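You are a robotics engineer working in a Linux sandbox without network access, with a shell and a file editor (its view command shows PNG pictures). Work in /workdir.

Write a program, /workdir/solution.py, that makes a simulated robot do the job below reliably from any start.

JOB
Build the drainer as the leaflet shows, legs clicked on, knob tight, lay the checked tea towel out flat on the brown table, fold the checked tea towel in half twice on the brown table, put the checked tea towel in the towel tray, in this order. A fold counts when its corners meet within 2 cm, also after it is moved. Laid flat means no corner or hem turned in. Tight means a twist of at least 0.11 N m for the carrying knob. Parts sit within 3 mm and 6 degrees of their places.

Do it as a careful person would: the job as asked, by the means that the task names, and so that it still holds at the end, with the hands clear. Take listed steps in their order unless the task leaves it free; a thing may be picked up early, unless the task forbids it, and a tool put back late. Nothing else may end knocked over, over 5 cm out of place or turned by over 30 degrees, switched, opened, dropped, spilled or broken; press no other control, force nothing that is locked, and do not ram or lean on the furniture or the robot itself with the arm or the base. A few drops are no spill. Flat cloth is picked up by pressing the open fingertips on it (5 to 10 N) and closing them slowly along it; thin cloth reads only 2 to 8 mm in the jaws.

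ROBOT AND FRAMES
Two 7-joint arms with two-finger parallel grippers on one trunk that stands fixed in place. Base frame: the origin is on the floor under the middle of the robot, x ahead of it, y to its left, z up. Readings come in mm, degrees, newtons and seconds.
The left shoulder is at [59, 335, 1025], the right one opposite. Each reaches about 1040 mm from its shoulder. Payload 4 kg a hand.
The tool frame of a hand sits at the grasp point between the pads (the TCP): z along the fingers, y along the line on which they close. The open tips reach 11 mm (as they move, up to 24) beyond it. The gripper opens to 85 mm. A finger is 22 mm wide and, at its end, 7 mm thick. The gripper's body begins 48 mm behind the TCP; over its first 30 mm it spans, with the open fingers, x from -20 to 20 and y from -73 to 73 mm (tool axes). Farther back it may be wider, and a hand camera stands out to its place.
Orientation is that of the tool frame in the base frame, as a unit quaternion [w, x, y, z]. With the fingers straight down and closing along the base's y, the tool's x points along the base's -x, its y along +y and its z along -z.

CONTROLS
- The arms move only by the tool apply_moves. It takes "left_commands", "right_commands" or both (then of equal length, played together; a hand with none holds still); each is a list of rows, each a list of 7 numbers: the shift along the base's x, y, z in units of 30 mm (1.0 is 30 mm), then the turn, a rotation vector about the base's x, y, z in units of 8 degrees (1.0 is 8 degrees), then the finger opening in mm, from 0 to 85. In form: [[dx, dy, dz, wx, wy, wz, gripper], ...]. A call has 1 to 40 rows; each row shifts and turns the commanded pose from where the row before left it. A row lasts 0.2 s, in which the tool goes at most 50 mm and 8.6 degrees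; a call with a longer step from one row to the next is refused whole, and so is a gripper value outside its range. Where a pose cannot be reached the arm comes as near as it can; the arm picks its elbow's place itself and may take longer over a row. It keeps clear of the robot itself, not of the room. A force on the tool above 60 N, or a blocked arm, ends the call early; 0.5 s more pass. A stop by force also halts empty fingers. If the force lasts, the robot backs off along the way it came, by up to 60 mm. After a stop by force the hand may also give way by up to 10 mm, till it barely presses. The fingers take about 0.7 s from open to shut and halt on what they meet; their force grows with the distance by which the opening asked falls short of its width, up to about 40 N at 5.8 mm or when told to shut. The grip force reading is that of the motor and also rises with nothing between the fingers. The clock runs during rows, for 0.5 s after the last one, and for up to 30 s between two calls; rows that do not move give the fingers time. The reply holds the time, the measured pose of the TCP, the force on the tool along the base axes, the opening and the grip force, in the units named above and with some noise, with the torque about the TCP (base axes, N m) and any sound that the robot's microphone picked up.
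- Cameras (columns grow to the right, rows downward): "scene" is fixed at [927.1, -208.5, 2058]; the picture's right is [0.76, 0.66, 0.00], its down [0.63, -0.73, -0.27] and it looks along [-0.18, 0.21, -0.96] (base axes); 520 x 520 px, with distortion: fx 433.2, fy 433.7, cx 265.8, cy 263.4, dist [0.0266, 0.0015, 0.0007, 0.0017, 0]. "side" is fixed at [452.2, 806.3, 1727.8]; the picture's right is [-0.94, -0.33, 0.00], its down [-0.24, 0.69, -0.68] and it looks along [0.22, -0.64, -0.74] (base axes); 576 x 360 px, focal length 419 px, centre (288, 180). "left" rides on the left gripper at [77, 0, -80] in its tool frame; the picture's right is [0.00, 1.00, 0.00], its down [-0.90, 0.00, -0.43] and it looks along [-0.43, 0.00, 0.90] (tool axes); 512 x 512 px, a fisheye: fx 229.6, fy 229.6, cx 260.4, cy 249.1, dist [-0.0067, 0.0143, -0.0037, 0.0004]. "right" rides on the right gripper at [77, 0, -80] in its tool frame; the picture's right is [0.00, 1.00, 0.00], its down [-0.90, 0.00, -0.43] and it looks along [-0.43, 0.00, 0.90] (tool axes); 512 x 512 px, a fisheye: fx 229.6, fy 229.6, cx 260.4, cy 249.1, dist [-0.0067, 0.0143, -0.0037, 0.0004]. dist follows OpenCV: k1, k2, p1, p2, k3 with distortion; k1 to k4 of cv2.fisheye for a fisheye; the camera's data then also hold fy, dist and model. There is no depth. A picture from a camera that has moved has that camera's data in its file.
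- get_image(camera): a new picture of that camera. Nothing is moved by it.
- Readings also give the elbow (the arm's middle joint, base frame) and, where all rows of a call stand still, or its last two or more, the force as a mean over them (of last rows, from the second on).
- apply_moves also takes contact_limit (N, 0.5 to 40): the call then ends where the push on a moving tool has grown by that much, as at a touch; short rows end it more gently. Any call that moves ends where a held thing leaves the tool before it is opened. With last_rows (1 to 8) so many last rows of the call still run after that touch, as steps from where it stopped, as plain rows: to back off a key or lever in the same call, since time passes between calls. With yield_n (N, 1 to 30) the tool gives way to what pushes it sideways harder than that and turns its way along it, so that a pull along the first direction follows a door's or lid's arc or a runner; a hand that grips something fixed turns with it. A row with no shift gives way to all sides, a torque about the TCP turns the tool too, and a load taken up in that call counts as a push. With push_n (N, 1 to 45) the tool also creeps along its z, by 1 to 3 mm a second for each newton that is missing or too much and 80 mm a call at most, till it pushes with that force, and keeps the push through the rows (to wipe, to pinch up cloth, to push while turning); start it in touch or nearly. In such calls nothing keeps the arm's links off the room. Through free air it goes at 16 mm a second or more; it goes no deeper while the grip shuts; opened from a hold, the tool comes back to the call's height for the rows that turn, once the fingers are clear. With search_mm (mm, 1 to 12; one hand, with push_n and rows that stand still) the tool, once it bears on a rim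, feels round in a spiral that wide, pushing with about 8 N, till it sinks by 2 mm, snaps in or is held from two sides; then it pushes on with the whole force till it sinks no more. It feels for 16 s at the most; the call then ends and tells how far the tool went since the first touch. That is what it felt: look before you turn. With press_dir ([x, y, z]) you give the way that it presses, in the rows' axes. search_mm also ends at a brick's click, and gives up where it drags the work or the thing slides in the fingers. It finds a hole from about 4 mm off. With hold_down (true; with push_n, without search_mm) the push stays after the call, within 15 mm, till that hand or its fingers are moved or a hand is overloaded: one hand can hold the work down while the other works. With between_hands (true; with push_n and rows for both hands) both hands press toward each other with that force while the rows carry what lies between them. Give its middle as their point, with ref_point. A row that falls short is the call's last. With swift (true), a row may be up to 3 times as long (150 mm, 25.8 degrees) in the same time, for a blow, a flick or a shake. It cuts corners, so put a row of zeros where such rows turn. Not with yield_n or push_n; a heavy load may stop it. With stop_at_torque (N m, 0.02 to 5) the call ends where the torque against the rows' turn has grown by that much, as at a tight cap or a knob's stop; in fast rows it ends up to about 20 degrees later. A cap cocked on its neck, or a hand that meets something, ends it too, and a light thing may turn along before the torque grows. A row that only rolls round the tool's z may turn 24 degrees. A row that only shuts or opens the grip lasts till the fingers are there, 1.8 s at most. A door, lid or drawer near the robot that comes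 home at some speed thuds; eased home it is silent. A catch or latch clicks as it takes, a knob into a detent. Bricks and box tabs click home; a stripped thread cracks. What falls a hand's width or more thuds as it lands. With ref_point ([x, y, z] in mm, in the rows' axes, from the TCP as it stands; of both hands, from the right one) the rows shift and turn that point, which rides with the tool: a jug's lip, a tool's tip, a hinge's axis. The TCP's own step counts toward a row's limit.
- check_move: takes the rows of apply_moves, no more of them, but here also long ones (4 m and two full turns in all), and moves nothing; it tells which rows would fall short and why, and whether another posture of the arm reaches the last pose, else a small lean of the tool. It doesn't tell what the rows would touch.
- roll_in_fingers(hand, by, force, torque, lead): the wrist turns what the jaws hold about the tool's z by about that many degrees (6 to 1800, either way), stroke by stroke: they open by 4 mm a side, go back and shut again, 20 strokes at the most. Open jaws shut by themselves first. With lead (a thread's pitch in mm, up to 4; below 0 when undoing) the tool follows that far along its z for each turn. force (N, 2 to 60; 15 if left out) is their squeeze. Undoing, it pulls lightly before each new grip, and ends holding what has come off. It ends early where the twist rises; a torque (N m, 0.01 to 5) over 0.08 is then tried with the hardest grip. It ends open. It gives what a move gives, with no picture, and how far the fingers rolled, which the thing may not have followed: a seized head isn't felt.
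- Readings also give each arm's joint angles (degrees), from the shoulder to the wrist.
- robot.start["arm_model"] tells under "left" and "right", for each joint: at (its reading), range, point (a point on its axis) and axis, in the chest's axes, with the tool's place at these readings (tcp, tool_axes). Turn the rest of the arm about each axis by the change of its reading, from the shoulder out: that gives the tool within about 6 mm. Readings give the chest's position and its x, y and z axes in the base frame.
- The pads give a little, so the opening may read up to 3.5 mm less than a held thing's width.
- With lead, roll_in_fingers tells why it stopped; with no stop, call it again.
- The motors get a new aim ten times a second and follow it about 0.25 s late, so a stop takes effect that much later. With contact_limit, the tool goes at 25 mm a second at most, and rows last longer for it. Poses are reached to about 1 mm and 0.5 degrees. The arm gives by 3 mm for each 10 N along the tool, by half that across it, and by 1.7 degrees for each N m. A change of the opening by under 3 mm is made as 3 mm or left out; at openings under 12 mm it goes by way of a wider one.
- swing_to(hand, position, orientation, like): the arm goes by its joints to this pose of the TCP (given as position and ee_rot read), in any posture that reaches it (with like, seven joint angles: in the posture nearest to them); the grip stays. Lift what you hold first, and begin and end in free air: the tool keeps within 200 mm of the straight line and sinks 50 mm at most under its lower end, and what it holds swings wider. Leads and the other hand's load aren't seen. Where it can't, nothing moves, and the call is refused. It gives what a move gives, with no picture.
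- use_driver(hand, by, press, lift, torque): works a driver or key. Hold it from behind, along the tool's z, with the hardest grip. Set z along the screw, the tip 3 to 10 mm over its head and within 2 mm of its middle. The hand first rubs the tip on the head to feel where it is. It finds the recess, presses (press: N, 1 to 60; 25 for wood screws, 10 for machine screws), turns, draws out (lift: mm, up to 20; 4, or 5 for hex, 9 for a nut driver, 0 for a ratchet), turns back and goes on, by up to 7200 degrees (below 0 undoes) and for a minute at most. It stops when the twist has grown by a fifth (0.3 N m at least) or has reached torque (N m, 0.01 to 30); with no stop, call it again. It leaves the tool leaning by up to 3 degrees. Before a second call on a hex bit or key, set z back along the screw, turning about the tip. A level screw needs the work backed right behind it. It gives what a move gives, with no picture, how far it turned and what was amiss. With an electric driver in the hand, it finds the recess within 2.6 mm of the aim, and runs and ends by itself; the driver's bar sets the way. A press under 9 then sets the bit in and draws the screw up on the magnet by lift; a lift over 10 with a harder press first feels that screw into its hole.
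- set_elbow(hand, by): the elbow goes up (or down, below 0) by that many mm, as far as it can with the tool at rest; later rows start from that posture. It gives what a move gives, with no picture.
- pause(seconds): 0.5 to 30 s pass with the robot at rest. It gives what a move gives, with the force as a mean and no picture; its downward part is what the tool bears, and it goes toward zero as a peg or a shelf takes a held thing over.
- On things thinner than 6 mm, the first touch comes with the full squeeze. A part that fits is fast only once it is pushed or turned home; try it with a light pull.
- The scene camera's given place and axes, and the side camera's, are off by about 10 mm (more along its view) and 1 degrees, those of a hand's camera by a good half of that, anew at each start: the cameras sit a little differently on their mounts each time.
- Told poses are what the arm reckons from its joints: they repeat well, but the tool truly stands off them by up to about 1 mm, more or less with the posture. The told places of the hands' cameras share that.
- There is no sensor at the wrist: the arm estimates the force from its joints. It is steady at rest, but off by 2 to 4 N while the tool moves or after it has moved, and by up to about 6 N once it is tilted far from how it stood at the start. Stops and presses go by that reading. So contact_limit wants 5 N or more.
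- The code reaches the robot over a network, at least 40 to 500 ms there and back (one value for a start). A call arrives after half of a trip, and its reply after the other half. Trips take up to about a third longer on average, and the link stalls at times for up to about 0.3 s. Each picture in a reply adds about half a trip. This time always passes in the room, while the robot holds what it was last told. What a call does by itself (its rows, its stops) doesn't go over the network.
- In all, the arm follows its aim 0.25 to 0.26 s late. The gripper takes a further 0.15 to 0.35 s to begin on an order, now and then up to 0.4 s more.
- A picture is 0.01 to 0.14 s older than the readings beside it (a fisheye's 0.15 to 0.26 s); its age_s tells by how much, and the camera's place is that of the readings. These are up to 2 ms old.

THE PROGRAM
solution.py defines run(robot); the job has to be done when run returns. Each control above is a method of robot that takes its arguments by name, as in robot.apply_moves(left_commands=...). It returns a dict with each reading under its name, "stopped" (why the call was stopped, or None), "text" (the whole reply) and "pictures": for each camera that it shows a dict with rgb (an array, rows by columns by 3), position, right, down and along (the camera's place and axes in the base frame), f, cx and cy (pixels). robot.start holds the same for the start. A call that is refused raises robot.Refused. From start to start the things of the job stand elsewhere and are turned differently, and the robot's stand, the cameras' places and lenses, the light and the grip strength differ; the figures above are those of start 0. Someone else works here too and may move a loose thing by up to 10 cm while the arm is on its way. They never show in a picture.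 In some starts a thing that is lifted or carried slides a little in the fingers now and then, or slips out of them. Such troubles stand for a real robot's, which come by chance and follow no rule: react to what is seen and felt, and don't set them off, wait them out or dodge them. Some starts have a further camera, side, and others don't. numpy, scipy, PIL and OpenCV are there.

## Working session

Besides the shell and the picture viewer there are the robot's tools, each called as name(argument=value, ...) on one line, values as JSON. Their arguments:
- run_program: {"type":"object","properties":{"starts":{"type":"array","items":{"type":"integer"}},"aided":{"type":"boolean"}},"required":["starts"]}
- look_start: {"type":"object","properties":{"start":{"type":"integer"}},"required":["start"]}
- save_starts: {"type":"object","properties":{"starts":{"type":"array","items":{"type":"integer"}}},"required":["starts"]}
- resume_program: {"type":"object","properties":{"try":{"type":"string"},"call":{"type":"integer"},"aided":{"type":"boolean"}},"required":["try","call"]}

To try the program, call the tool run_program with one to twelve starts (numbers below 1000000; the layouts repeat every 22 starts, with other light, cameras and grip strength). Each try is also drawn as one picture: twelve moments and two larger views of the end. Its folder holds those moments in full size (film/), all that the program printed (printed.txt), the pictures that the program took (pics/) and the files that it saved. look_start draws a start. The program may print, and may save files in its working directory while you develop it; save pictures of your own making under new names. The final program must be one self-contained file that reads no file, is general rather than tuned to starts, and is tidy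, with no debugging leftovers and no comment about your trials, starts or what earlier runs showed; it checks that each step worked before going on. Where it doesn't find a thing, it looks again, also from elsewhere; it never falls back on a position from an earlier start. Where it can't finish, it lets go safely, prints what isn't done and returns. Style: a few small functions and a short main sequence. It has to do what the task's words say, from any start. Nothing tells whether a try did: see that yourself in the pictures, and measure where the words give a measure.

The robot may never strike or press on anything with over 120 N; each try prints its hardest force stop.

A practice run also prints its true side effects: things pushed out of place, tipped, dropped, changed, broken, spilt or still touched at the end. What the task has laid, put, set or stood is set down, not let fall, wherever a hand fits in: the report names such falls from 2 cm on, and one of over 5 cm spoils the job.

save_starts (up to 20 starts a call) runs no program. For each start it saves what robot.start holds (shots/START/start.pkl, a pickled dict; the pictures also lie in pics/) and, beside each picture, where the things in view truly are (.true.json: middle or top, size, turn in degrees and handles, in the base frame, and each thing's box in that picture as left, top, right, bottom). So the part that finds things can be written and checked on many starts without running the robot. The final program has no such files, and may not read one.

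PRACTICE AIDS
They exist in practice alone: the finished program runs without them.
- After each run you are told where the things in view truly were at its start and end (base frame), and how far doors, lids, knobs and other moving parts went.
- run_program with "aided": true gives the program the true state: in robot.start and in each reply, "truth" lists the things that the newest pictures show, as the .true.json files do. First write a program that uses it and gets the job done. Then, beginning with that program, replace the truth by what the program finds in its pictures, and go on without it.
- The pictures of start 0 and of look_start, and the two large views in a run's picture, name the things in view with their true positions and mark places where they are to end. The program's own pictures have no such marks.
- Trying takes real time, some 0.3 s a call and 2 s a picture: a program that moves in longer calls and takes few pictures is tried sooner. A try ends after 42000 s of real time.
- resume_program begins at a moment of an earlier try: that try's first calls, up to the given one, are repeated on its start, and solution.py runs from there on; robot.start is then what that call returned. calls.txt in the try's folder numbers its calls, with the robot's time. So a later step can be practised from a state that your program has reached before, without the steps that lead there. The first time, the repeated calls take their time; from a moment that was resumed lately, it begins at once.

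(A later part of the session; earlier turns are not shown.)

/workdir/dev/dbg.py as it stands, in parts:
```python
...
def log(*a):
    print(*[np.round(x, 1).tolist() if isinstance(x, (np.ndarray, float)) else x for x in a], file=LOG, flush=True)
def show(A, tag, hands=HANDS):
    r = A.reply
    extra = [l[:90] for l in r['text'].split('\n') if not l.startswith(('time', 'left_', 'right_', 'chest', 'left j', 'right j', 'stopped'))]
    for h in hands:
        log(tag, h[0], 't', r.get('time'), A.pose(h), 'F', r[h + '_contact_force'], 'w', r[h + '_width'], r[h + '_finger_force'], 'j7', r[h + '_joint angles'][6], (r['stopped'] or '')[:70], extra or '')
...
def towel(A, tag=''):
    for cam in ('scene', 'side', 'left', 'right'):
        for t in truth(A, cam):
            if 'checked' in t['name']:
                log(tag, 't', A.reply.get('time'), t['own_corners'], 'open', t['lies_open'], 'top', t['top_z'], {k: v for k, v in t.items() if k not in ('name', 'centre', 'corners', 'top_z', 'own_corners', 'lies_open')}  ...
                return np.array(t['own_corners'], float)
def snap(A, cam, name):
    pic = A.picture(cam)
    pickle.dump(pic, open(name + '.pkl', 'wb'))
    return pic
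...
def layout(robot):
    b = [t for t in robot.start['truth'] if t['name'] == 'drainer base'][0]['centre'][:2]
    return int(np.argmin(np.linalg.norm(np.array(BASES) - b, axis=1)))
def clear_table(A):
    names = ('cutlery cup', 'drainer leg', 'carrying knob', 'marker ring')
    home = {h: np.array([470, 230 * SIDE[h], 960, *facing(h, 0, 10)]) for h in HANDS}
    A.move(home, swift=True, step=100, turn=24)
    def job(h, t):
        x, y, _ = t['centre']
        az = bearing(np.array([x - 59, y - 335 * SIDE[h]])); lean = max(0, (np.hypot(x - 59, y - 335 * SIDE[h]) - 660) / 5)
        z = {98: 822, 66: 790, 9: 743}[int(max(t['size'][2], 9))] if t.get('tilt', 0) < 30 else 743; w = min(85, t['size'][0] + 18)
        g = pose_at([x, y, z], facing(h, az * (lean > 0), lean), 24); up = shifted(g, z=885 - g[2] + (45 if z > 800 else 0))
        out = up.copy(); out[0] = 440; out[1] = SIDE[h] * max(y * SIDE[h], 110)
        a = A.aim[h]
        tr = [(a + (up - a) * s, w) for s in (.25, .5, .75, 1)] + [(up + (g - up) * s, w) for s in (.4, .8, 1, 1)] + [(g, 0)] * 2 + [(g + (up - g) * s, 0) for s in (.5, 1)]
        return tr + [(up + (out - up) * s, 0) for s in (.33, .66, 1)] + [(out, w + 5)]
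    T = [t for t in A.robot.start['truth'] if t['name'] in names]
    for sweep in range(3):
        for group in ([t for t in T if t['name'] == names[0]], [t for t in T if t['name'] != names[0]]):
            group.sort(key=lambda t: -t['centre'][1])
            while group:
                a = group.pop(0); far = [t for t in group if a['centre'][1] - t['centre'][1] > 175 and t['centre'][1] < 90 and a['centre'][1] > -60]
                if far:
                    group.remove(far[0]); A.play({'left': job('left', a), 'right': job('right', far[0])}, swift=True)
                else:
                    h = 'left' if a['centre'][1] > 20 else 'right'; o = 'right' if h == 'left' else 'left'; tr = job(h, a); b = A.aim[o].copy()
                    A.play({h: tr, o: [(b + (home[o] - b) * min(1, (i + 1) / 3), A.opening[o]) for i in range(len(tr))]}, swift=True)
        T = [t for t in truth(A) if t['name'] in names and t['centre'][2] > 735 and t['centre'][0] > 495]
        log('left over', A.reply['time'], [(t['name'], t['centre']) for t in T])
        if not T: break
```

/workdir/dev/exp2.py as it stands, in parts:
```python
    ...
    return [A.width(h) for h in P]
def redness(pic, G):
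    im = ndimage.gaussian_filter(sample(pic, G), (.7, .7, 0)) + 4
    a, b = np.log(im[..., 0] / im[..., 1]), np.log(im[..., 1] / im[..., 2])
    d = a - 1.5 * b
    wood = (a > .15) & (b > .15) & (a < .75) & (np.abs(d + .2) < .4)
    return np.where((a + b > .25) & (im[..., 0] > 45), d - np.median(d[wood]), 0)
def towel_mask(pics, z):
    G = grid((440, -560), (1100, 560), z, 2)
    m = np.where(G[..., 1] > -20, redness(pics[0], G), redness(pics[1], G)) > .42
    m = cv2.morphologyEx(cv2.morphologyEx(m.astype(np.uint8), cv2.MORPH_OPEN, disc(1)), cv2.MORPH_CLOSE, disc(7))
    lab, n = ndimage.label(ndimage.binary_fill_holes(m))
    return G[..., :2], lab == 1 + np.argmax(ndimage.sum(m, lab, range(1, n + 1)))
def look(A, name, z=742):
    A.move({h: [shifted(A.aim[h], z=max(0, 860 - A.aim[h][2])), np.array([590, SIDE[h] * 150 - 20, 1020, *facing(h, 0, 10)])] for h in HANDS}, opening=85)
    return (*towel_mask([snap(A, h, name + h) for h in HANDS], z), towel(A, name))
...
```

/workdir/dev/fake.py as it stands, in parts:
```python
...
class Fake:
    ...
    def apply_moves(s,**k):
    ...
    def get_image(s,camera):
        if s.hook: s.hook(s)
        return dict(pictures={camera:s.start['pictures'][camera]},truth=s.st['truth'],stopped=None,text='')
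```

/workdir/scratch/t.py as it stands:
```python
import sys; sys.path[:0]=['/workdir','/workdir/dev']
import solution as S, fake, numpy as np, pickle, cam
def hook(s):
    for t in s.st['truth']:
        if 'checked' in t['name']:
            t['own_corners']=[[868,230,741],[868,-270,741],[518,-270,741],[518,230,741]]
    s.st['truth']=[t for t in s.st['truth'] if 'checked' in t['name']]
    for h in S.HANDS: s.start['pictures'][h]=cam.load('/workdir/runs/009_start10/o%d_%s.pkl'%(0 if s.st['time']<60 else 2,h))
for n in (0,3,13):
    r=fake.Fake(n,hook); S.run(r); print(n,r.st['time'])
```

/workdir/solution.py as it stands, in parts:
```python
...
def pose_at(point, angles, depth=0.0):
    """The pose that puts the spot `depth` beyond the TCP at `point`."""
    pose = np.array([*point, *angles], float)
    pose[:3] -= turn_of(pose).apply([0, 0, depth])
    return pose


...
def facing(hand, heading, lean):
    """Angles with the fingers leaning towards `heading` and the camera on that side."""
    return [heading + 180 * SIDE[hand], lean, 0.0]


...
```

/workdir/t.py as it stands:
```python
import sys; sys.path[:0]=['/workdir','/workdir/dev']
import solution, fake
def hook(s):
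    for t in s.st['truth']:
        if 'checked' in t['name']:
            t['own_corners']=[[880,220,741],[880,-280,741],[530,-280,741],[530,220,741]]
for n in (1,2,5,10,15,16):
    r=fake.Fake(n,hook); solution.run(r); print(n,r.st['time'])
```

View /workdir/v/z.png

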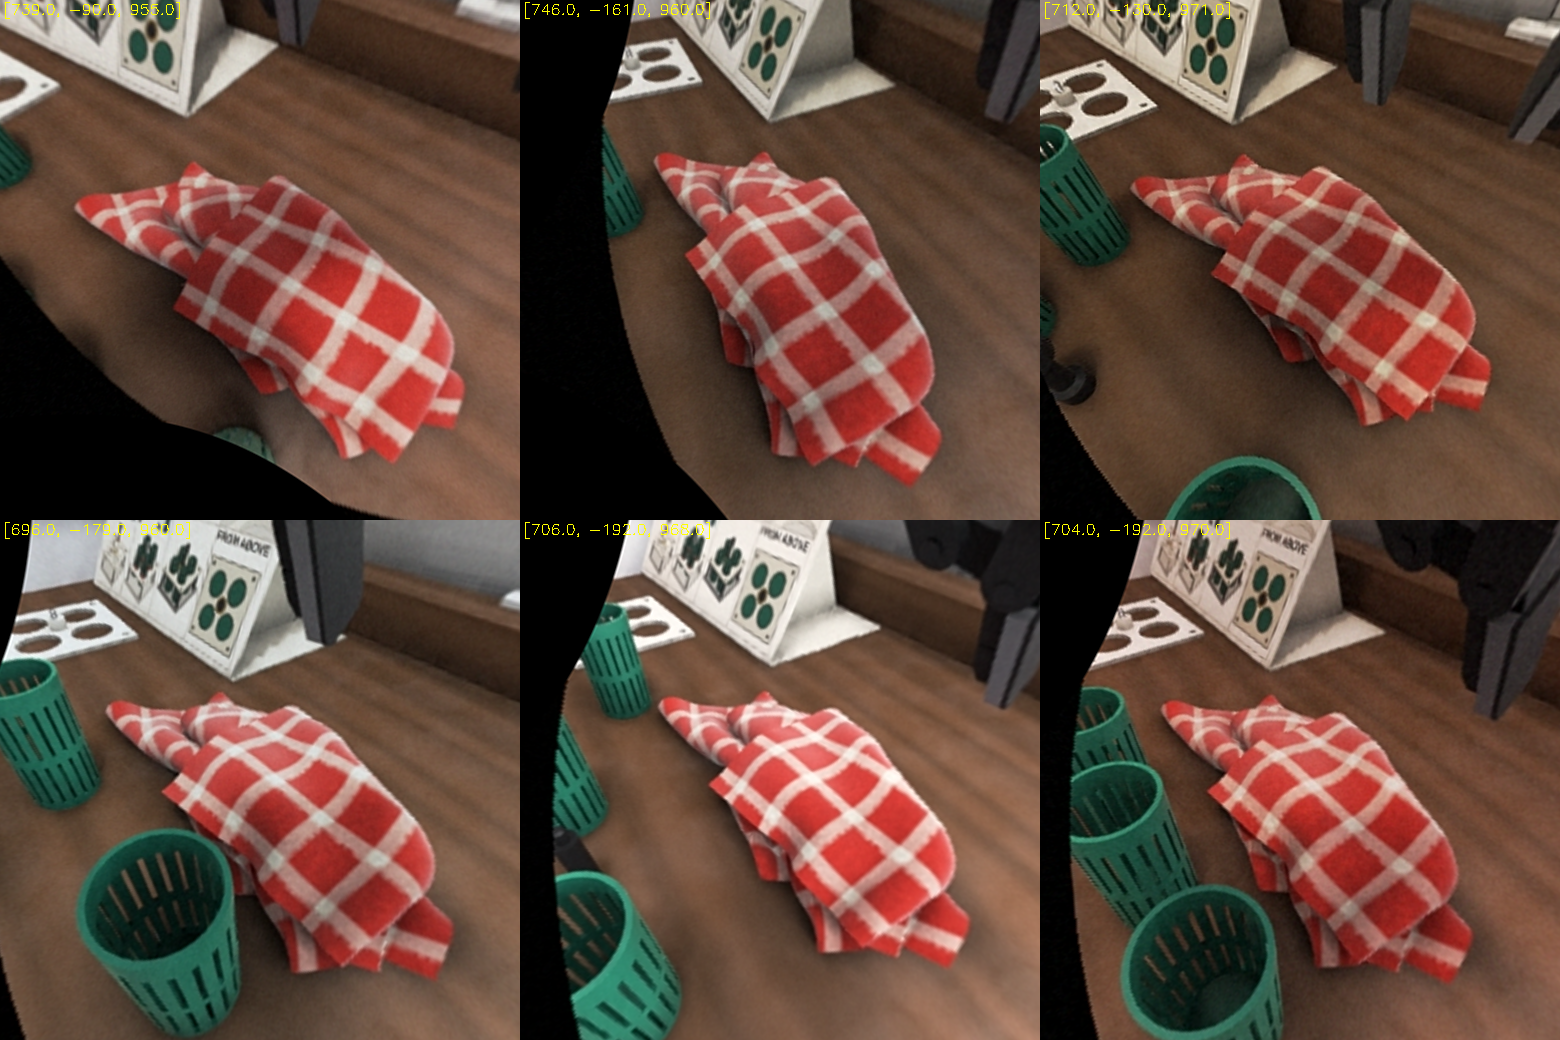

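```bash
cd /workdir; cat > src/a_head.py <<'E'
import itertools

import cv2
import numpy as np
from scipy import ndimage, optimize
from scipy.spatial.transform import Rotation

HANDS = ("left", "right")
SIDE = {"left": 1, "right": -1}
SHOULDER = {hand: np.array([59.0, 335.0 * SIDE[hand], 1025.0]) for hand in HANDS}
FINGERS_DOWN = Rotation.from_quat([0, 1, 0, 0])
TIP = 24.0            # from the TCP to the shut fingertips
HAND_LENGTH = 333.5   # from the wrist to the shut fingertips
REACH = 700.0         # from the shoulder to the wrist
TABLE = 740.0
E
cat > src/b_motion.py <<'E'


# ---------------------------------------------------------------- motion
# A pose holds the place of the shut fingertips, the hand's yaw, and its lean:
# a level vector that points where the fingers point, as long as the angle.

def unit(degrees):
    return np.array([np.cos(np.radians(degrees)), np.sin(np.radians(degrees))])


def bearing(v):
    return np.degrees(np.arctan2(v[1], v[0]))


def wrap(degrees, period=360.0):
    return (degrees + period / 2) % period - period / 2


def leaning(lean):
    return Rotation.from_rotvec([lean[1], -lean[0], 0], degrees=True)


def turn_of(pose):
    return leaning(pose[4:6]) * Rotation.from_euler("z", pose[3], degrees=True) * FINGERS_DOWN


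def tip_loss(width):
    """How much shorter the fingers are at this opening."""
    return np.interp(width, [16, 34, 52, 85], [0, 1, 3.7, 13])


def shifted(pose, x=0.0, y=0.0, z=0.0):
    return pose + np.array([x, y, z, 0, 0, 0])


def reach_needed(hand, pose):
    return np.linalg.norm(pose[:3] - turn_of(pose).apply([0, 0, HAND_LENGTH]) - SHOULDER[hand])


def pose_of(hand, xy, z, heading=0.0, lean=(0.0, 0.0), towards=None):
    """A pose with the camera on the side of `heading`, leaning on `towards` until it is in reach."""
    pose = np.array([xy[0], xy[1], z, heading + 180 * SIDE[hand], *lean], float)
    way = unit(bearing(pose[:2] - SHOULDER[hand][:2]) if towards is None else towards)
    while reach_needed(hand, pose) > REACH and np.linalg.norm(pose[4:]) < 80:
        pose[4:] += way
    return pose


class Arms:
    """Plays paths of poses on the two arms and keeps the newest readings."""

    def __init__(self, robot):
        self.robot = robot
        self.opening = {h: float(np.clip(robot.start[h + "_width"], 0, 85)) for h in HANDS}
        self.aim = {h: np.zeros(6) for h in HANDS}
        self.take(robot.start)

    def pose(self, hand):
        w, x, y, z = self.reply[hand + "_ee_rot"]
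        turn = Rotation.from_quat([x, y, z, w])
        along = turn.apply([0, 0, 1])
        lean = unit(bearing(along)) * np.degrees(np.arccos(np.clip(-along[2], -1, 1)))
        yaw = bearing((leaning(lean).inv() * turn).apply([-1, 0, 0]))
        yaw = self.aim[hand][3] + wrap(yaw - self.aim[hand][3])
        return np.array([*(self.reply[hand + "_position"] + TIP * along), yaw, *lean])

    def width(self, hand):
        return self.reply[hand + "_width"]

    def force(self, hand):
        return np.array(self.reply[hand + "_contact_force"])

    def heard(self, sound):
        return any(line.startswith("heard") and sound in line for line in self.reply["text"].splitlines())

    def take(self, reply, exact=False):
        """Note a reply. After a plain move the aim is only nudged towards the noisy reading."""
        self.reply = reply
        for hand in HANDS:
            if not exact:
                forearm = np.array(reply[hand + "_position"][:2]) - reply[hand + "_elbow"][:2]
                self.aim[hand][3] = bearing(forearm) + SIDE[hand] * (180 - reply[hand + "_joint angles"][6])
            error = self.pose(hand) - self.aim[hand]
            self.aim[hand] += error * (0.3 if exact and np.abs(error).max() < 2.5 else 1.0)

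    def row(self, hand, pose, opening):
        before, after = turn_of(self.aim[hand]), turn_of(pose)
        shift = pose[:3] - self.aim[hand][:3] - after.apply([0, 0, TIP]) + before.apply([0, 0, TIP])
        turn = (after * before.inv()).as_rotvec(degrees=True)
        self.aim[hand], self.opening[hand] = np.array(pose, float), opening
        return [*map(float, shift / 30), *map(float, turn / 8), float(opening)]

    def play(self, tracks, **options):
        """Play one pose and opening per row for each hand; False if that was cut short."""
        for first in range(0, len(next(iter(tracks.values()))), 40):
            commands = {hand + "_commands": [self.row(hand, *step) for step in track[first:first + 40]]
                        for hand, track in tracks.items()}
            reply = self.robot.apply_moves(**commands, **options)
            self.take(reply, exact=not reply["stopped"] and "push_n" not in options)
            if reply["stopped"]:
                return False
        return True

    def move(self, paths, opening=None, step=45.0, turn=8.0, **options):
        """Move each hand in `paths` through its poses, the hands keeping pace with each other."""
        paths = {h: [self.aim[h], *np.atleast_2d(p)] for h, p in paths.items()}
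        tracks = {h: [] for h in paths}
        for k in range(1, len(next(iter(paths.values())))):
            spans = [p[k] - p[k - 1] for p in paths.values()]
            rows = max(max(np.linalg.norm(s[:3]) / step, np.linalg.norm(s[3:]) / turn) for s in spans)
            shares = np.linspace(0, 1, max(1, int(np.ceil(rows))) + 1)[1:]
            for (hand, path), span in zip(paths.items(), spans):
                width = self.opening[hand] if opening is None else opening
                tracks[hand] += [(path[k - 1] + s * span, width) for s in shares]
        return self.play(tracks, **options)

    def fingers(self, hands, openings, **options):
        """Stand still while the fingers go through these openings, one per row."""
        return self.play({h: [(self.aim[h].copy(), w) for w in openings] for h in hands}, **options)

    def picture(self, camera):
        return self.robot.get_image(camera=camera)["pictures"][camera]
E
python3 - <<'E'
s=open('/workdir/dev/dbg.py').read()
s=s.replace("home = {h: np.array([470, 230 * SIDE[h], 960, *facing(h, 0, 10)]) for h in HANDS}","home = {h: pose_of(h, (474, 230 * SIDE[h]), 936, 0, (10, 0)) for h in HANDS}")
s=s.replace("g = pose_at([x, y, z], facing(h, az * (lean > 0), lean), 24); up = shifted(g, z=885 - g[2] + (45 if z > 800 else 0))","g = pose_of(h, (x, y), z, az * (lean > 0), unit(az) * lean); up = shifted(g, z=861 - g[2] + (45 if z > 800 else 0))")
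s=s.replace("out[0] = 440","out[0] = 430").replace("+ [(g, 0)] * 2 +","+ [(g, 0)] * 3 +").replace("for s in (.33, .66, 1)] + [(out, w + 5)]","for s in (.33, .66, 1, 1)] + [(out, w + 5)]")
s=s.replace("t['own_corners'], 'open', t['lies_open'], 'top', t['top_z'], {k: v for k, v in t.items() if k not in ('name', 'centre', 'corners', 'top_z', 'own_corners', 'lies_open')} or '')","np.int32(t['own_corners']).tolist(), 'open', str(t['lies_open']), 'top', t['top_z'])")
open('/workdir/dev/dbg.py','w').write(s)
E
python3 - <<'E'
s=open('/workdir/dev/exp2.py').read()
vis=s[s.index('def redness'):s.index('def look(')]
open('/workdir/dev/exp3.py','w').write('\n'+vis+'''
def on_cloth(h, xy, heading, lean=0, z=0):
    p = pose_of(h, xy, TABLE + z, heading, unit(heading) * lean, heading)
    return shifted(p, z=11 * np.sin(np.radians(np.linalg.norm(p[4:]))))
def pinch(A, P, w, f=8, tag='', rows=6):
    P = {h: shifted(p, z=3 - tip_loss(w)) for h, p in P.items()}
    A.move({h: [shifted(A.aim[h], z=max(0, 815 - A.aim[h][2])), shifted(p, z=70), shifted(p, z=20), shifted(p, z=6), p] for h, p in P.items()}, opening=w)
    A.fingers(list(P), [w] * 3 + list(np.linspace(w, 0, rows + 1)[1:]) + [0], **(dict(push_n=f, press_dir=[0, 0, -1]) if f else {}))
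    A.move({h: shifted(A.aim[h], z=20) for h in P}, step=10)
    log(tag, 't', A.reply['time'], 'w', w, 'f', f, [(h[0], np.int32(p[:2]).tolist(), np.int32(p[3:]).tolist(), A.width(h)) for h, p in P.items()], (A.reply['stopped'] or '')[:60])
    return [A.width(h) for h in P]
def look(A, name, z=742):
    A.move({h: [shifted(A.aim[h], z=max(0, 840 - A.aim[h][2])), pose_of(h, (594, SIDE[h] * 150 - 20), 996, 0, (10, 0))] for h in HANDS}, opening=85)
    return (*towel_mask([snap(A, h, name + h) for h in HANDS], z), towel(A, name))
def best_spot(XY, mask, aim, closing, w, margin):
    room = ndimage.distance_transform_edt(mask) * 2
    d = closing * (w / 2 + 4) / 2
    ok = np.minimum(ndimage.shift(room, d, order=1), ndimage.shift(room, -d, order=1)) >= margin
    ok &= (XY[..., 0] > 512) & (XY[..., 1] > -300 + w / 2 + 14)
    return XY[ok][np.argmax(XY[ok] @ aim)]
def stretch(A, most=520):
    gap = A.aim['left'][1] - A.aim['right'][1]
    A.move({h: shifted(A.aim[h], y=(most - gap) / 2 * SIDE[h]) for h in HANDS}, step=5, contact_limit=5)
    gap = A.aim['left'][1] - A.aim['right'][1]; log('gap', gap, [A.width(h) for h in HANDS])
    return gap
def let_go(A, hands, w, spread=0, press=0):
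    push = dict(push_n=press, press_dir=[0, 0, -1]) if press else {}
    if press: A.fingers(hands, [0] * 2, **push)
    if spread: A.play({h: [(shifted(A.aim[h], y=SIDE[h] * spread * s), w * s) for s in (.2, .4, .6, .8, 1, 1)] for h in hands}, **push)
    else: A.fingers(hands, [w])
    A.move({h: [shifted(A.aim[h], z=15), shifted(A.aim[h], z=70)] for h in hands}, step=30)
def corner_pinch(A, XY, mask, side, P):
    (_, _), (a, b), ang = cv2.minAreaRect(XY[mask].astype(np.float32))
    head = float(np.clip(wrap(ang + (90 if a > b else 0), 180), -30, 30)); v = unit(head); u = unit(head + 90); w = P['w']
    for extra in (0, 8):
        xy = {h: best_spot(XY, mask, SIDE[h] * u + side * v, u, w, P['m'] + extra) for h in HANDS}
        if min(pinch(A, {h: on_cloth(h, xy[h], head, 12) for h in HANDS}, w + extra, tag='corners')) > .8: return True
        A.move({h: shifted(A.aim[h], z=-12) for h in HANDS}); let_go(A, HANDS, w + 10)
def lay(A, side, P, heads=(0, 0), half=185):
    def at(x, z, lean): return {h: pose_of(h, (x, -22 + SIDE[h] * half), z, hd, (lean, 0)) for h, hd in zip(HANDS, heads)}
    def through(*way, **k): A.move({h: [p[h] for p in way] for h in HANDS}, **k)
    A.move({h: shifted(A.aim[h], z=80) for h in HANDS})
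    through(at(760, 1150, 35) if side < 0 else at(640, 1150, 20))
    half = (stretch(A) - 6) / 2
    if side < 0:
        through(at(900, 1170, 55)); A.fingers(HANDS, [0] * 2); towel(A, 'hang')
        through(at(870, 1120, 52), at(790, 1075, 45), at(560, 830, 25), at(475, 765, 20), step=30); let_go(A, HANDS, 30)
    else:
        through(at(455, 1150, 10)); A.fingers(HANDS, [0] * 2); towel(A, 'hang')
        through(at(455, 1040, 10), at(500, 950, 10), at(720, 810, 15), at(845, 760, 24), at(875, 748, 24), step=30); let_go(A, HANDS, P['wr'], P['spread'], P['press'])
def flat(C):
    if C is None: return False
    s = [np.linalg.norm(C[i] - C[i - 1]) for i in range(4)]; d = [np.linalg.norm(C[0] - C[2]), np.linalg.norm(C[1] - C[3])]
    log('sides', np.array(s), np.array(d))
    return min(d) > 600 and C[:, 2].max() < 756
def spread_of(E): return None if E is None else np.array([np.linalg.norm(E[i] - E[j]) for i in range(4) for j in range(i)])
def run(robot):
    k = layout(robot); A = Arms(robot)
    keys = 'first spot h0 h1 z w0 f0  w m wr spread press  w1 in1 w2 carry rim'.split()
    P = dict(zip(keys, {
        0: ('Z', (792, -75), -35, 45, 0, 32, 8,   32, 12, 44, 20, 7, 36, 14, 60, 'edge', 1),
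        1: ('Z', (795, -110), -35, 45, 0, 32, 8,  32, 12, 36, 16, 7, 40, 16, 70, 'top', 0),
        2: ('Z', (785, -75), 15, 105, 0, 32, 8,   32, 12, 50, 25, 5, 36, 18, 50, 'top', 1),
        3: ('Y', (781, -22), 45, 135, 9, 36, 0,   32, 12, 44, 20, 7, 36, 14, 60, 'edge', 0),
        5: ('Y', (768, -7), 45, 135, 6, 50, 0,    32, 12, 40, 20, 5, 40, 12, 70, 'top', 1),
        6: ('Y', (772, -11), 45, 135, 1, 60, 0,   36, 12, 44, 20, 7, 32, 16, 60, 'edge', 1),
        13: ('Y', (781, -22), 45, 135, 0, 36, 8,  32, 10, 44, 20, 7, 36, 14, 50, 'top', 0),
        14: ('X1', (815, -95), -30, 60, 0, 32, 8, 32, 12, 44, 20, 7, 36, 14, 60, 'top', 1),
        15: ('X2', (805, -85), -30, 60, 0, 32, 8, 32, 12, 40, 18, 6, 40, 14, 70, 'edge', 0),
        16: ('Y', (775, -24), 10, 100, 4, 40, 0,  32, 12, 44, 20, 7, 36, 14, 60, 'top', 1),
        19: ('Z', (785, -75), 15, 0, 0, 32, 8,    32, 12, 44, 20, 7, 36, 14, 60, 'edge', 1)}[k])); log(P)
    clear_table(A)
    A.move({h: pose_of(h, (650, SIDE[h] * 170), 900, 0, (10, 0)) for h in HANDS})
    L = on_cloth('left', (794, 104), -15, 20); R = on_cloth('right', P['spot'], P['h0'], 12, P['z'])
    if P['first'] != 'X1':
        pinch(A, {'left': L}, 32, tag='c3'); A.move({'left': A.aim['left'] + [0, 10, 0, 0, 0, -28]})
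    if pinch(A, {'right': R}, P['w0'], P['f0'], 'flap')[0] < .8:
        let_go(A, ['right'], 40); pinch(A, {'right': on_cloth('right', (781, -22), 45, 12, 4)}, 40, 4, 'flap again')
    towel(A, 'held'); snap(A, 'right', 'held')
    if P['first'][0] == 'X':
        way = {'right': [shifted(A.aim['right'], z=50), pose_of('right', (720, -170), 810, P['h1'], (10, 0)), pose_of('right', (600, -200), 750, P['h1'])]}
        if P['first'] == 'X2': way['left'] = [shifted(A.aim['left'], z=30), pose_of('left', (720, 130), 800, 0, (10, 0)), pose_of('left', (560, 150), 750, 0)]
        A.move(way, step=30); let_go(A, list(way), 40)
        XY, mask, C = look(A, 'o0')
        if not corner_pinch(A, XY, mask, -1, P): return
        lay(A, -1, P, half=170)
    else:
        A.move({'right': A.aim['right'] + [0, -60, 50, 20, 0, 0]})
        lay(A, -1, P, (0, P['h1']), 170)
    XY, mask, C = look(A, 'o1')
    if not corner_pinch(A, XY, mask, 1, P): return
    lay(A, 1, P)
    XY, mask, C = look(A, 'o2')
    if not flat(C): return
    near, far = [sorted(p, key=lambda i: -C[i, 1]) for p in sorted([(0, 1), (2, 3)], key=lambda p: C[list(p), 0].sum())]
    M = {h: (C[i, :2] + C[j, :2]) / 2 for h, i, j in zip(HANDS, near, far)}; u = M['left'] - M['right']; u /= np.linalg.norm(u)
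    for extra in (0, 10):
        if min(pinch(A, {h: on_cloth(h, M[h] - SIDE[h] * u * (P['in1'] + extra), bearing(-SIDE[h] * u)) for h in HANDS}, P['w1'] + extra, tag='fold1')) > .8: break
        A.move({h: shifted(A.aim[h], z=-15) for h in HANDS}); let_go(A, HANDS, P['w1'] + 10)
    half = np.linalg.norm(M['left'] - M['right']) / 2 - P['in1'] - extra
    def at(x, z): return {h: pose_of(h, (x, -22 + SIDE[h] * half), z, -90 * SIDE[h]) for h in HANDS}
    def through(*way, **k): A.move({h: [p[h] for p in way] for h in HANDS}, **k)
    through(at(680, 850), at(620, 960), at(460, 960), step=30); towel(A, 'f1 hang')
    through(at(460, 830), at(520, 785), at(690, 760), at(705, 750), step=25); let_go(A, HANDS, 16)
    XY, mask, D = look(A, 'f1')
    if D is None: return
    log('fold1 err', np.array([D[i] - D[j] for i, j in zip(near, far)]))
    ends = [(D[i, :2] + D[j, :2]) / 2 for i, j in zip(near, far)]; u = ends[0] - ends[1]; u /= np.linalg.norm(u); v = unit(bearing(u) - 90)
    mid = (ends[0] + ends[1]) / 2 + v * 91; h = 'right'
    A.move({'left': pose_of('left', (470, 380), 1010, 0, (10, 0))})
    for w, f in ((P['w2'], 8), (80, 12)):
        if pinch(A, {h: on_cloth(h, mid, bearing(v), 0, 1)}, w, f, 'fold2', rows=8)[0] > 2.8 or f > 10: break
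        A.move({h: shifted(A.aim[h], z=-15)}); let_go(A, [h], w)
    def at(x, y, z, head=90): return pose_of(h, (x, y), z, head)
    A.move({h: [at(*mid, 880, bearing(v)), at(*mid, 1020, bearing(v))]}, step=30); towel(A, 'f2 hang')
    A.move({h: at(460, -150, 1020)}, step=30, turn=6); A.fingers([h], [0] * 2); snap(A, 'side', 'f2hang')
    A.move({h: [at(460, -150, 870), at(530, -150, 800), at(750, -150, 765), at(770, -150, 753)]}, step=25); let_go(A, [h], 20)
    XY, mask, E = look(A, 'f2'); log('fold2 spread', spread_of(E))
    A.move({'left': pose_of('left', (470, 380), 1010, 0, (10, 0))})
    pts = XY[mask]; x0 = np.percentile(pts[:, 0], 99); y0 = np.median(pts[pts[:, 0] > x0 - 60, 1])
    for w, f, back in ((60, 8, {'edge': 18, 'top': 42}[P['carry']]), (60, 12, 50)):
        if pinch(A, {h: pose_of(h, (x0 - back, y0), TABLE + 4, 90)}, w, f, 'carry', rows=8)[0] > 5 or f > 10: break
        A.move({h: shifted(A.aim[h], z=-15)}); let_go(A, [h], w)
    A.move({h: [at(x0 - 90, y0, 900), at(x0 - 180, y0, 1040), at(520, -420, 1040)]}, step=30); towel(A, 'carry hang'); snap(A, 'side', 'carryhang'); log('w', A.width(h))
    way = [at(490, -420, 940), at(580, -420, 840)] if P['rim'] else [at(570, -420, 1020), at(620, -420, 975)]
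    A.move({h: way + [at(780, -420, 790), at(815, -420, 762)]}, step=25); show(A, 'in tray', [h]); let_go(A, [h], 30)
    A.move({h: pose_of(h, (594, -420), 996, 0, (10, 0))}, opening=85); snap(A, h, 'end')
    log('end spread', spread_of(towel(A, 'end')))
''')
E
cat src/a_head.py src/b_motion.py src/c_camera.py dev/dbg.py dev/exp3.py > solution.py
cd scratch; sed -i 's/for n in (0,3,13)/for n in (0,3,14,15)/' t.py;  python3 t.py | uniq | head -20; cut -c1-160 log.txt | grep -v "open"
```

```text
0 200.99999999999991
3 198.39999999999995
14 203.39999999999992
15 210.99999999999991
{'first': 'Z', 'spot': (792, -75), 'h0': -35, 'h1': 45, 'z': 0, 'w0': 32, 'f0': 8, 'w': 32, 'm': 12, 'wr': 44, 'spread': 20, 'press': 7, 'w1': 36, 'in1': 14, 'w
left over 33.2 []
c3 t 41.8 w 32 f 8 [('l', [794, 104], [165, 19, -5], 2)] 
flap t 50.4 w 32 f 8 [('r', [792, -75], [-215, 22, -16], 2)] 
gap 520.0 [2, 2]
corners t 79.8 w 32 f 8 [('l', [854, 138], [174, 21, -2], 2), ('r', [766, -266], [-185, 11, -1], 2)] 
gap 520.0 [2, 2]
sides [350.0, 500.0, 350.0, 500.0] [610.3, 610.3]
fold1 t 111.4 w 36 f 8 [('l', [693, 216], [90, 0, 0], 2), ('r', [693, -256], [-90, 0, 0], 2)] 
fold1 err [[-350.0, 0.0, 0.0], [-350.0, 0.0, 0.0]]
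fold2 t 134.8 w 60 f 8 [('r', [784, -20], [-180, 18, 0], 2)] 
fold2 t 144.6 w 80 f 12 [('r', [784, -20], [-180, 18, 0], 2)] 
fold2 spread [500.0, 610.3, 350.0, 350.0, 610.3, 500.0]
carry t 174.0 w 60 f 8 [('r', [836, 56], [-90, 27, 13], 2)] 
carry t 183.8 w 60 f 12 [('r', [804, 56], [-90, 23, 12], 2)] 
w 2
in tray r t 195.4 [815.0, -420.0, 762.0, -90.0, 11.9, -1.3] F [0.0, 0.0, 0.0] w 2 0.0 j7 46.3  
end spread [500.0, 610.3, 350.0, 350.0, 610.3, 500.0]
{'first': 'Y', 'spot': (781, -22), 'h0': 45, 'h1': 135, 'z': 9, 'w0': 36, 'f0': 0, 'w': 32, 'm': 12, 'wr': 44, 'spread': 20, 'press': 7, 'w1': 36, 'in1': 14, 'w
left over 28.8 []
c3 t 37.4 w 32 f 8 [('l', [794, 104], [165, 19, -5], 2)] 
flap t 46.0 w 36 f 0 [('r', [781, -22], [-135, 12, 12], 2)] 
gap 520.0 [2, 2]
corners t 78.0 w 32 f 8 [('l', [854, 138], [174, 21, -2], 2), ('r', [766, -266], [-185, 11, -1], 2)] 
gap 520.0 [2, 2]
sides [350.0, 500.0, 350.0, 500.0] [610.3, 610.3]
fold1 t 109.6 w 36 f 8 [('l', [693, 216], [90, 0, 0], 2), ('r', [693, -256], [-90, 0, 0], 2)] 
fold1 err [[-350.0, 0.0, 0.0], [-350.0, 0.0, 0.0]]
fold2 t 133.0 w 60 f 8 [('r', [784, -20], [-180, 18, 0], 2)] 
fold2 t 142.8 w 80 f 12 [('r', [784, -20], [-180, 18, 0], 2)] 
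fold2 spread [500.0, 610.3, 350.0, 350.0, 610.3, 500.0]
carry t 172.2 w 60 f 8 [('r', [836, 56], [-90, 27, 13], 2)] 
carry t 182.0 w 60 f 12 [('r', [804, 56], [-90, 23, 12], 2)] 
w 2
in tray r t 192.8 [815.0, -420.0, 762.0, -90.0, 11.9, -1.3] F [0.0, 0.0, 0.0] w 2 0.2 j7 48.8  
end spread [500.0, 610.3, 350.0, 350.0, 610.3, 500.0]
{'first': 'X1', 'spot': (815, -95), 'h0': -30, 'h1': 60, 'z': 0, 'w0': 32, 'f0': 8, 'w': 32, 'm': 12, 'wr': 44, 'spread': 20, 'press': 7, 'w1': 36, 'in1': 14, '
left over 28.8 []
flap t 37.6 w 32 f 8 [('r', [815, -95], [-210, 24, -13], 2)] 
corners t 54.4 w 32 f 8 [('l', [816, 90], [169, 16, -3], 2), ('r', [778, -118], [-190, 11, -2], 2)] 
gap 520.0 [2, 2]
corners t 82.2 w 32 f 8 [('l', [854, 138], [174, 21, -2], 2), ('r', [766, -266], [-185, 11, -1], 2)] 
gap 520.0 [2, 2]
sides [350.0, 500.0, 350.0, 500.0] [610.3, 610.3]
fold1 t 113.8 w 36 f 8 [('l', [693, 216], [90, 0, 0], 2), ('r', [693, -256], [-90, 0, 0], 2)] 
fold1 err [[-350.0, 0.0, 0.0], [-350.0, 0.0, 0.0]]
fold2 t 137.2 w 60 f 8 [('r', [784, -20], [-180, 18, 0], 2)] 
fold2 t 147.0 w 80 f 12 [('r', [784, -20], [-180, 18, 0], 2)] 
fold2 spread [500.0, 610.3, 350.0, 350.0, 610.3, 500.0]
carry t 176.4 w 60 f 8 [('r', [812, 56], [-90, 23, 12], 2)] 
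carry t 186.2 w 60 f 12 [('r', [804, 56], [-90, 23, 12], 2)] 
w 2
in tray r t 197.8 [815.0, -420.0, 762.0, -90.0, 11.9, -1.3] F [0.0, 0.0, 0.0] w 2 0.1 j7 48.1  
end spread [500.0, 610.3, 350.0, 350.0, 610.3, 500.0]
{'first': 'X2', 'spot': (805, -85), 'h0': -30, 'h1': 60, 'z': 0, 'w0': 32, 'f0': 8, 'w': 32, 'm': 12, 'wr': 40, 'spread': 18, 'press': 6, 'w1': 40, 'in1': 14, '
left over 28.8 []
c3 t 37.4 w 32 f 8 [('l', [794, 104], [165, 19, -5], 2)] 
flap t 45.8 w 32 f 8 [('r', [805, -85], [-210, 22, -12], 2)] 
corners t 62.8 w 32 f 8 [('l', [816, 90], [169, 16, -3], 2), ('r', [778, -118], [-190, 11, -2], 2)] 
gap 520.0 [2, 2]
corners t 90.6 w 32 f 8 [('l', [854, 138], [174, 21, -2], 2), ('r', [766, -266], [-185, 11, -1], 2)] 
gap 520.0 [2, 2]
sides [350.0, 500.0, 350.0, 500.0] [610.3, 610.3]
fold1 t 122.2 w 40 f 8 [('l', [693, 216], [90, 0, 0], 2), ('r', [693, -256], [-90, 0, 0], 2)] 
fold1 err [[-350.0, 0.0, 0.0], [-350.0, 0.0, 0.0]]
fold2 t 145.6 w 70 f 8 [('r', [784, -20], [-180, 18, 0], 2)] 
fold2 t 155.4 w 80 f 12 [('r', [784, -20], [-180, 18, 0], 2)] 
fold2 spread [500.0, 610.3, 350.0, 350.0, 610.3, 500.0]
carry t 184.8 w 60 f 8 [('r', [836, 56], [-90, 27, 13], 2)] 
carry t 194.6 w 60 f 12 [('r', [804, 56], [-90, 23, 12], 2)] 
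w 2
in tray r t 205.4 [815.0, -420.0, 762.0, -90.0, 11.9, -1.3] F [0.0, 0.0, 0.0] w 2 0.0 j7 46.8  
end spread [500.0, 610.3, 350.0, 350.0, 610.3, 500.0]
```

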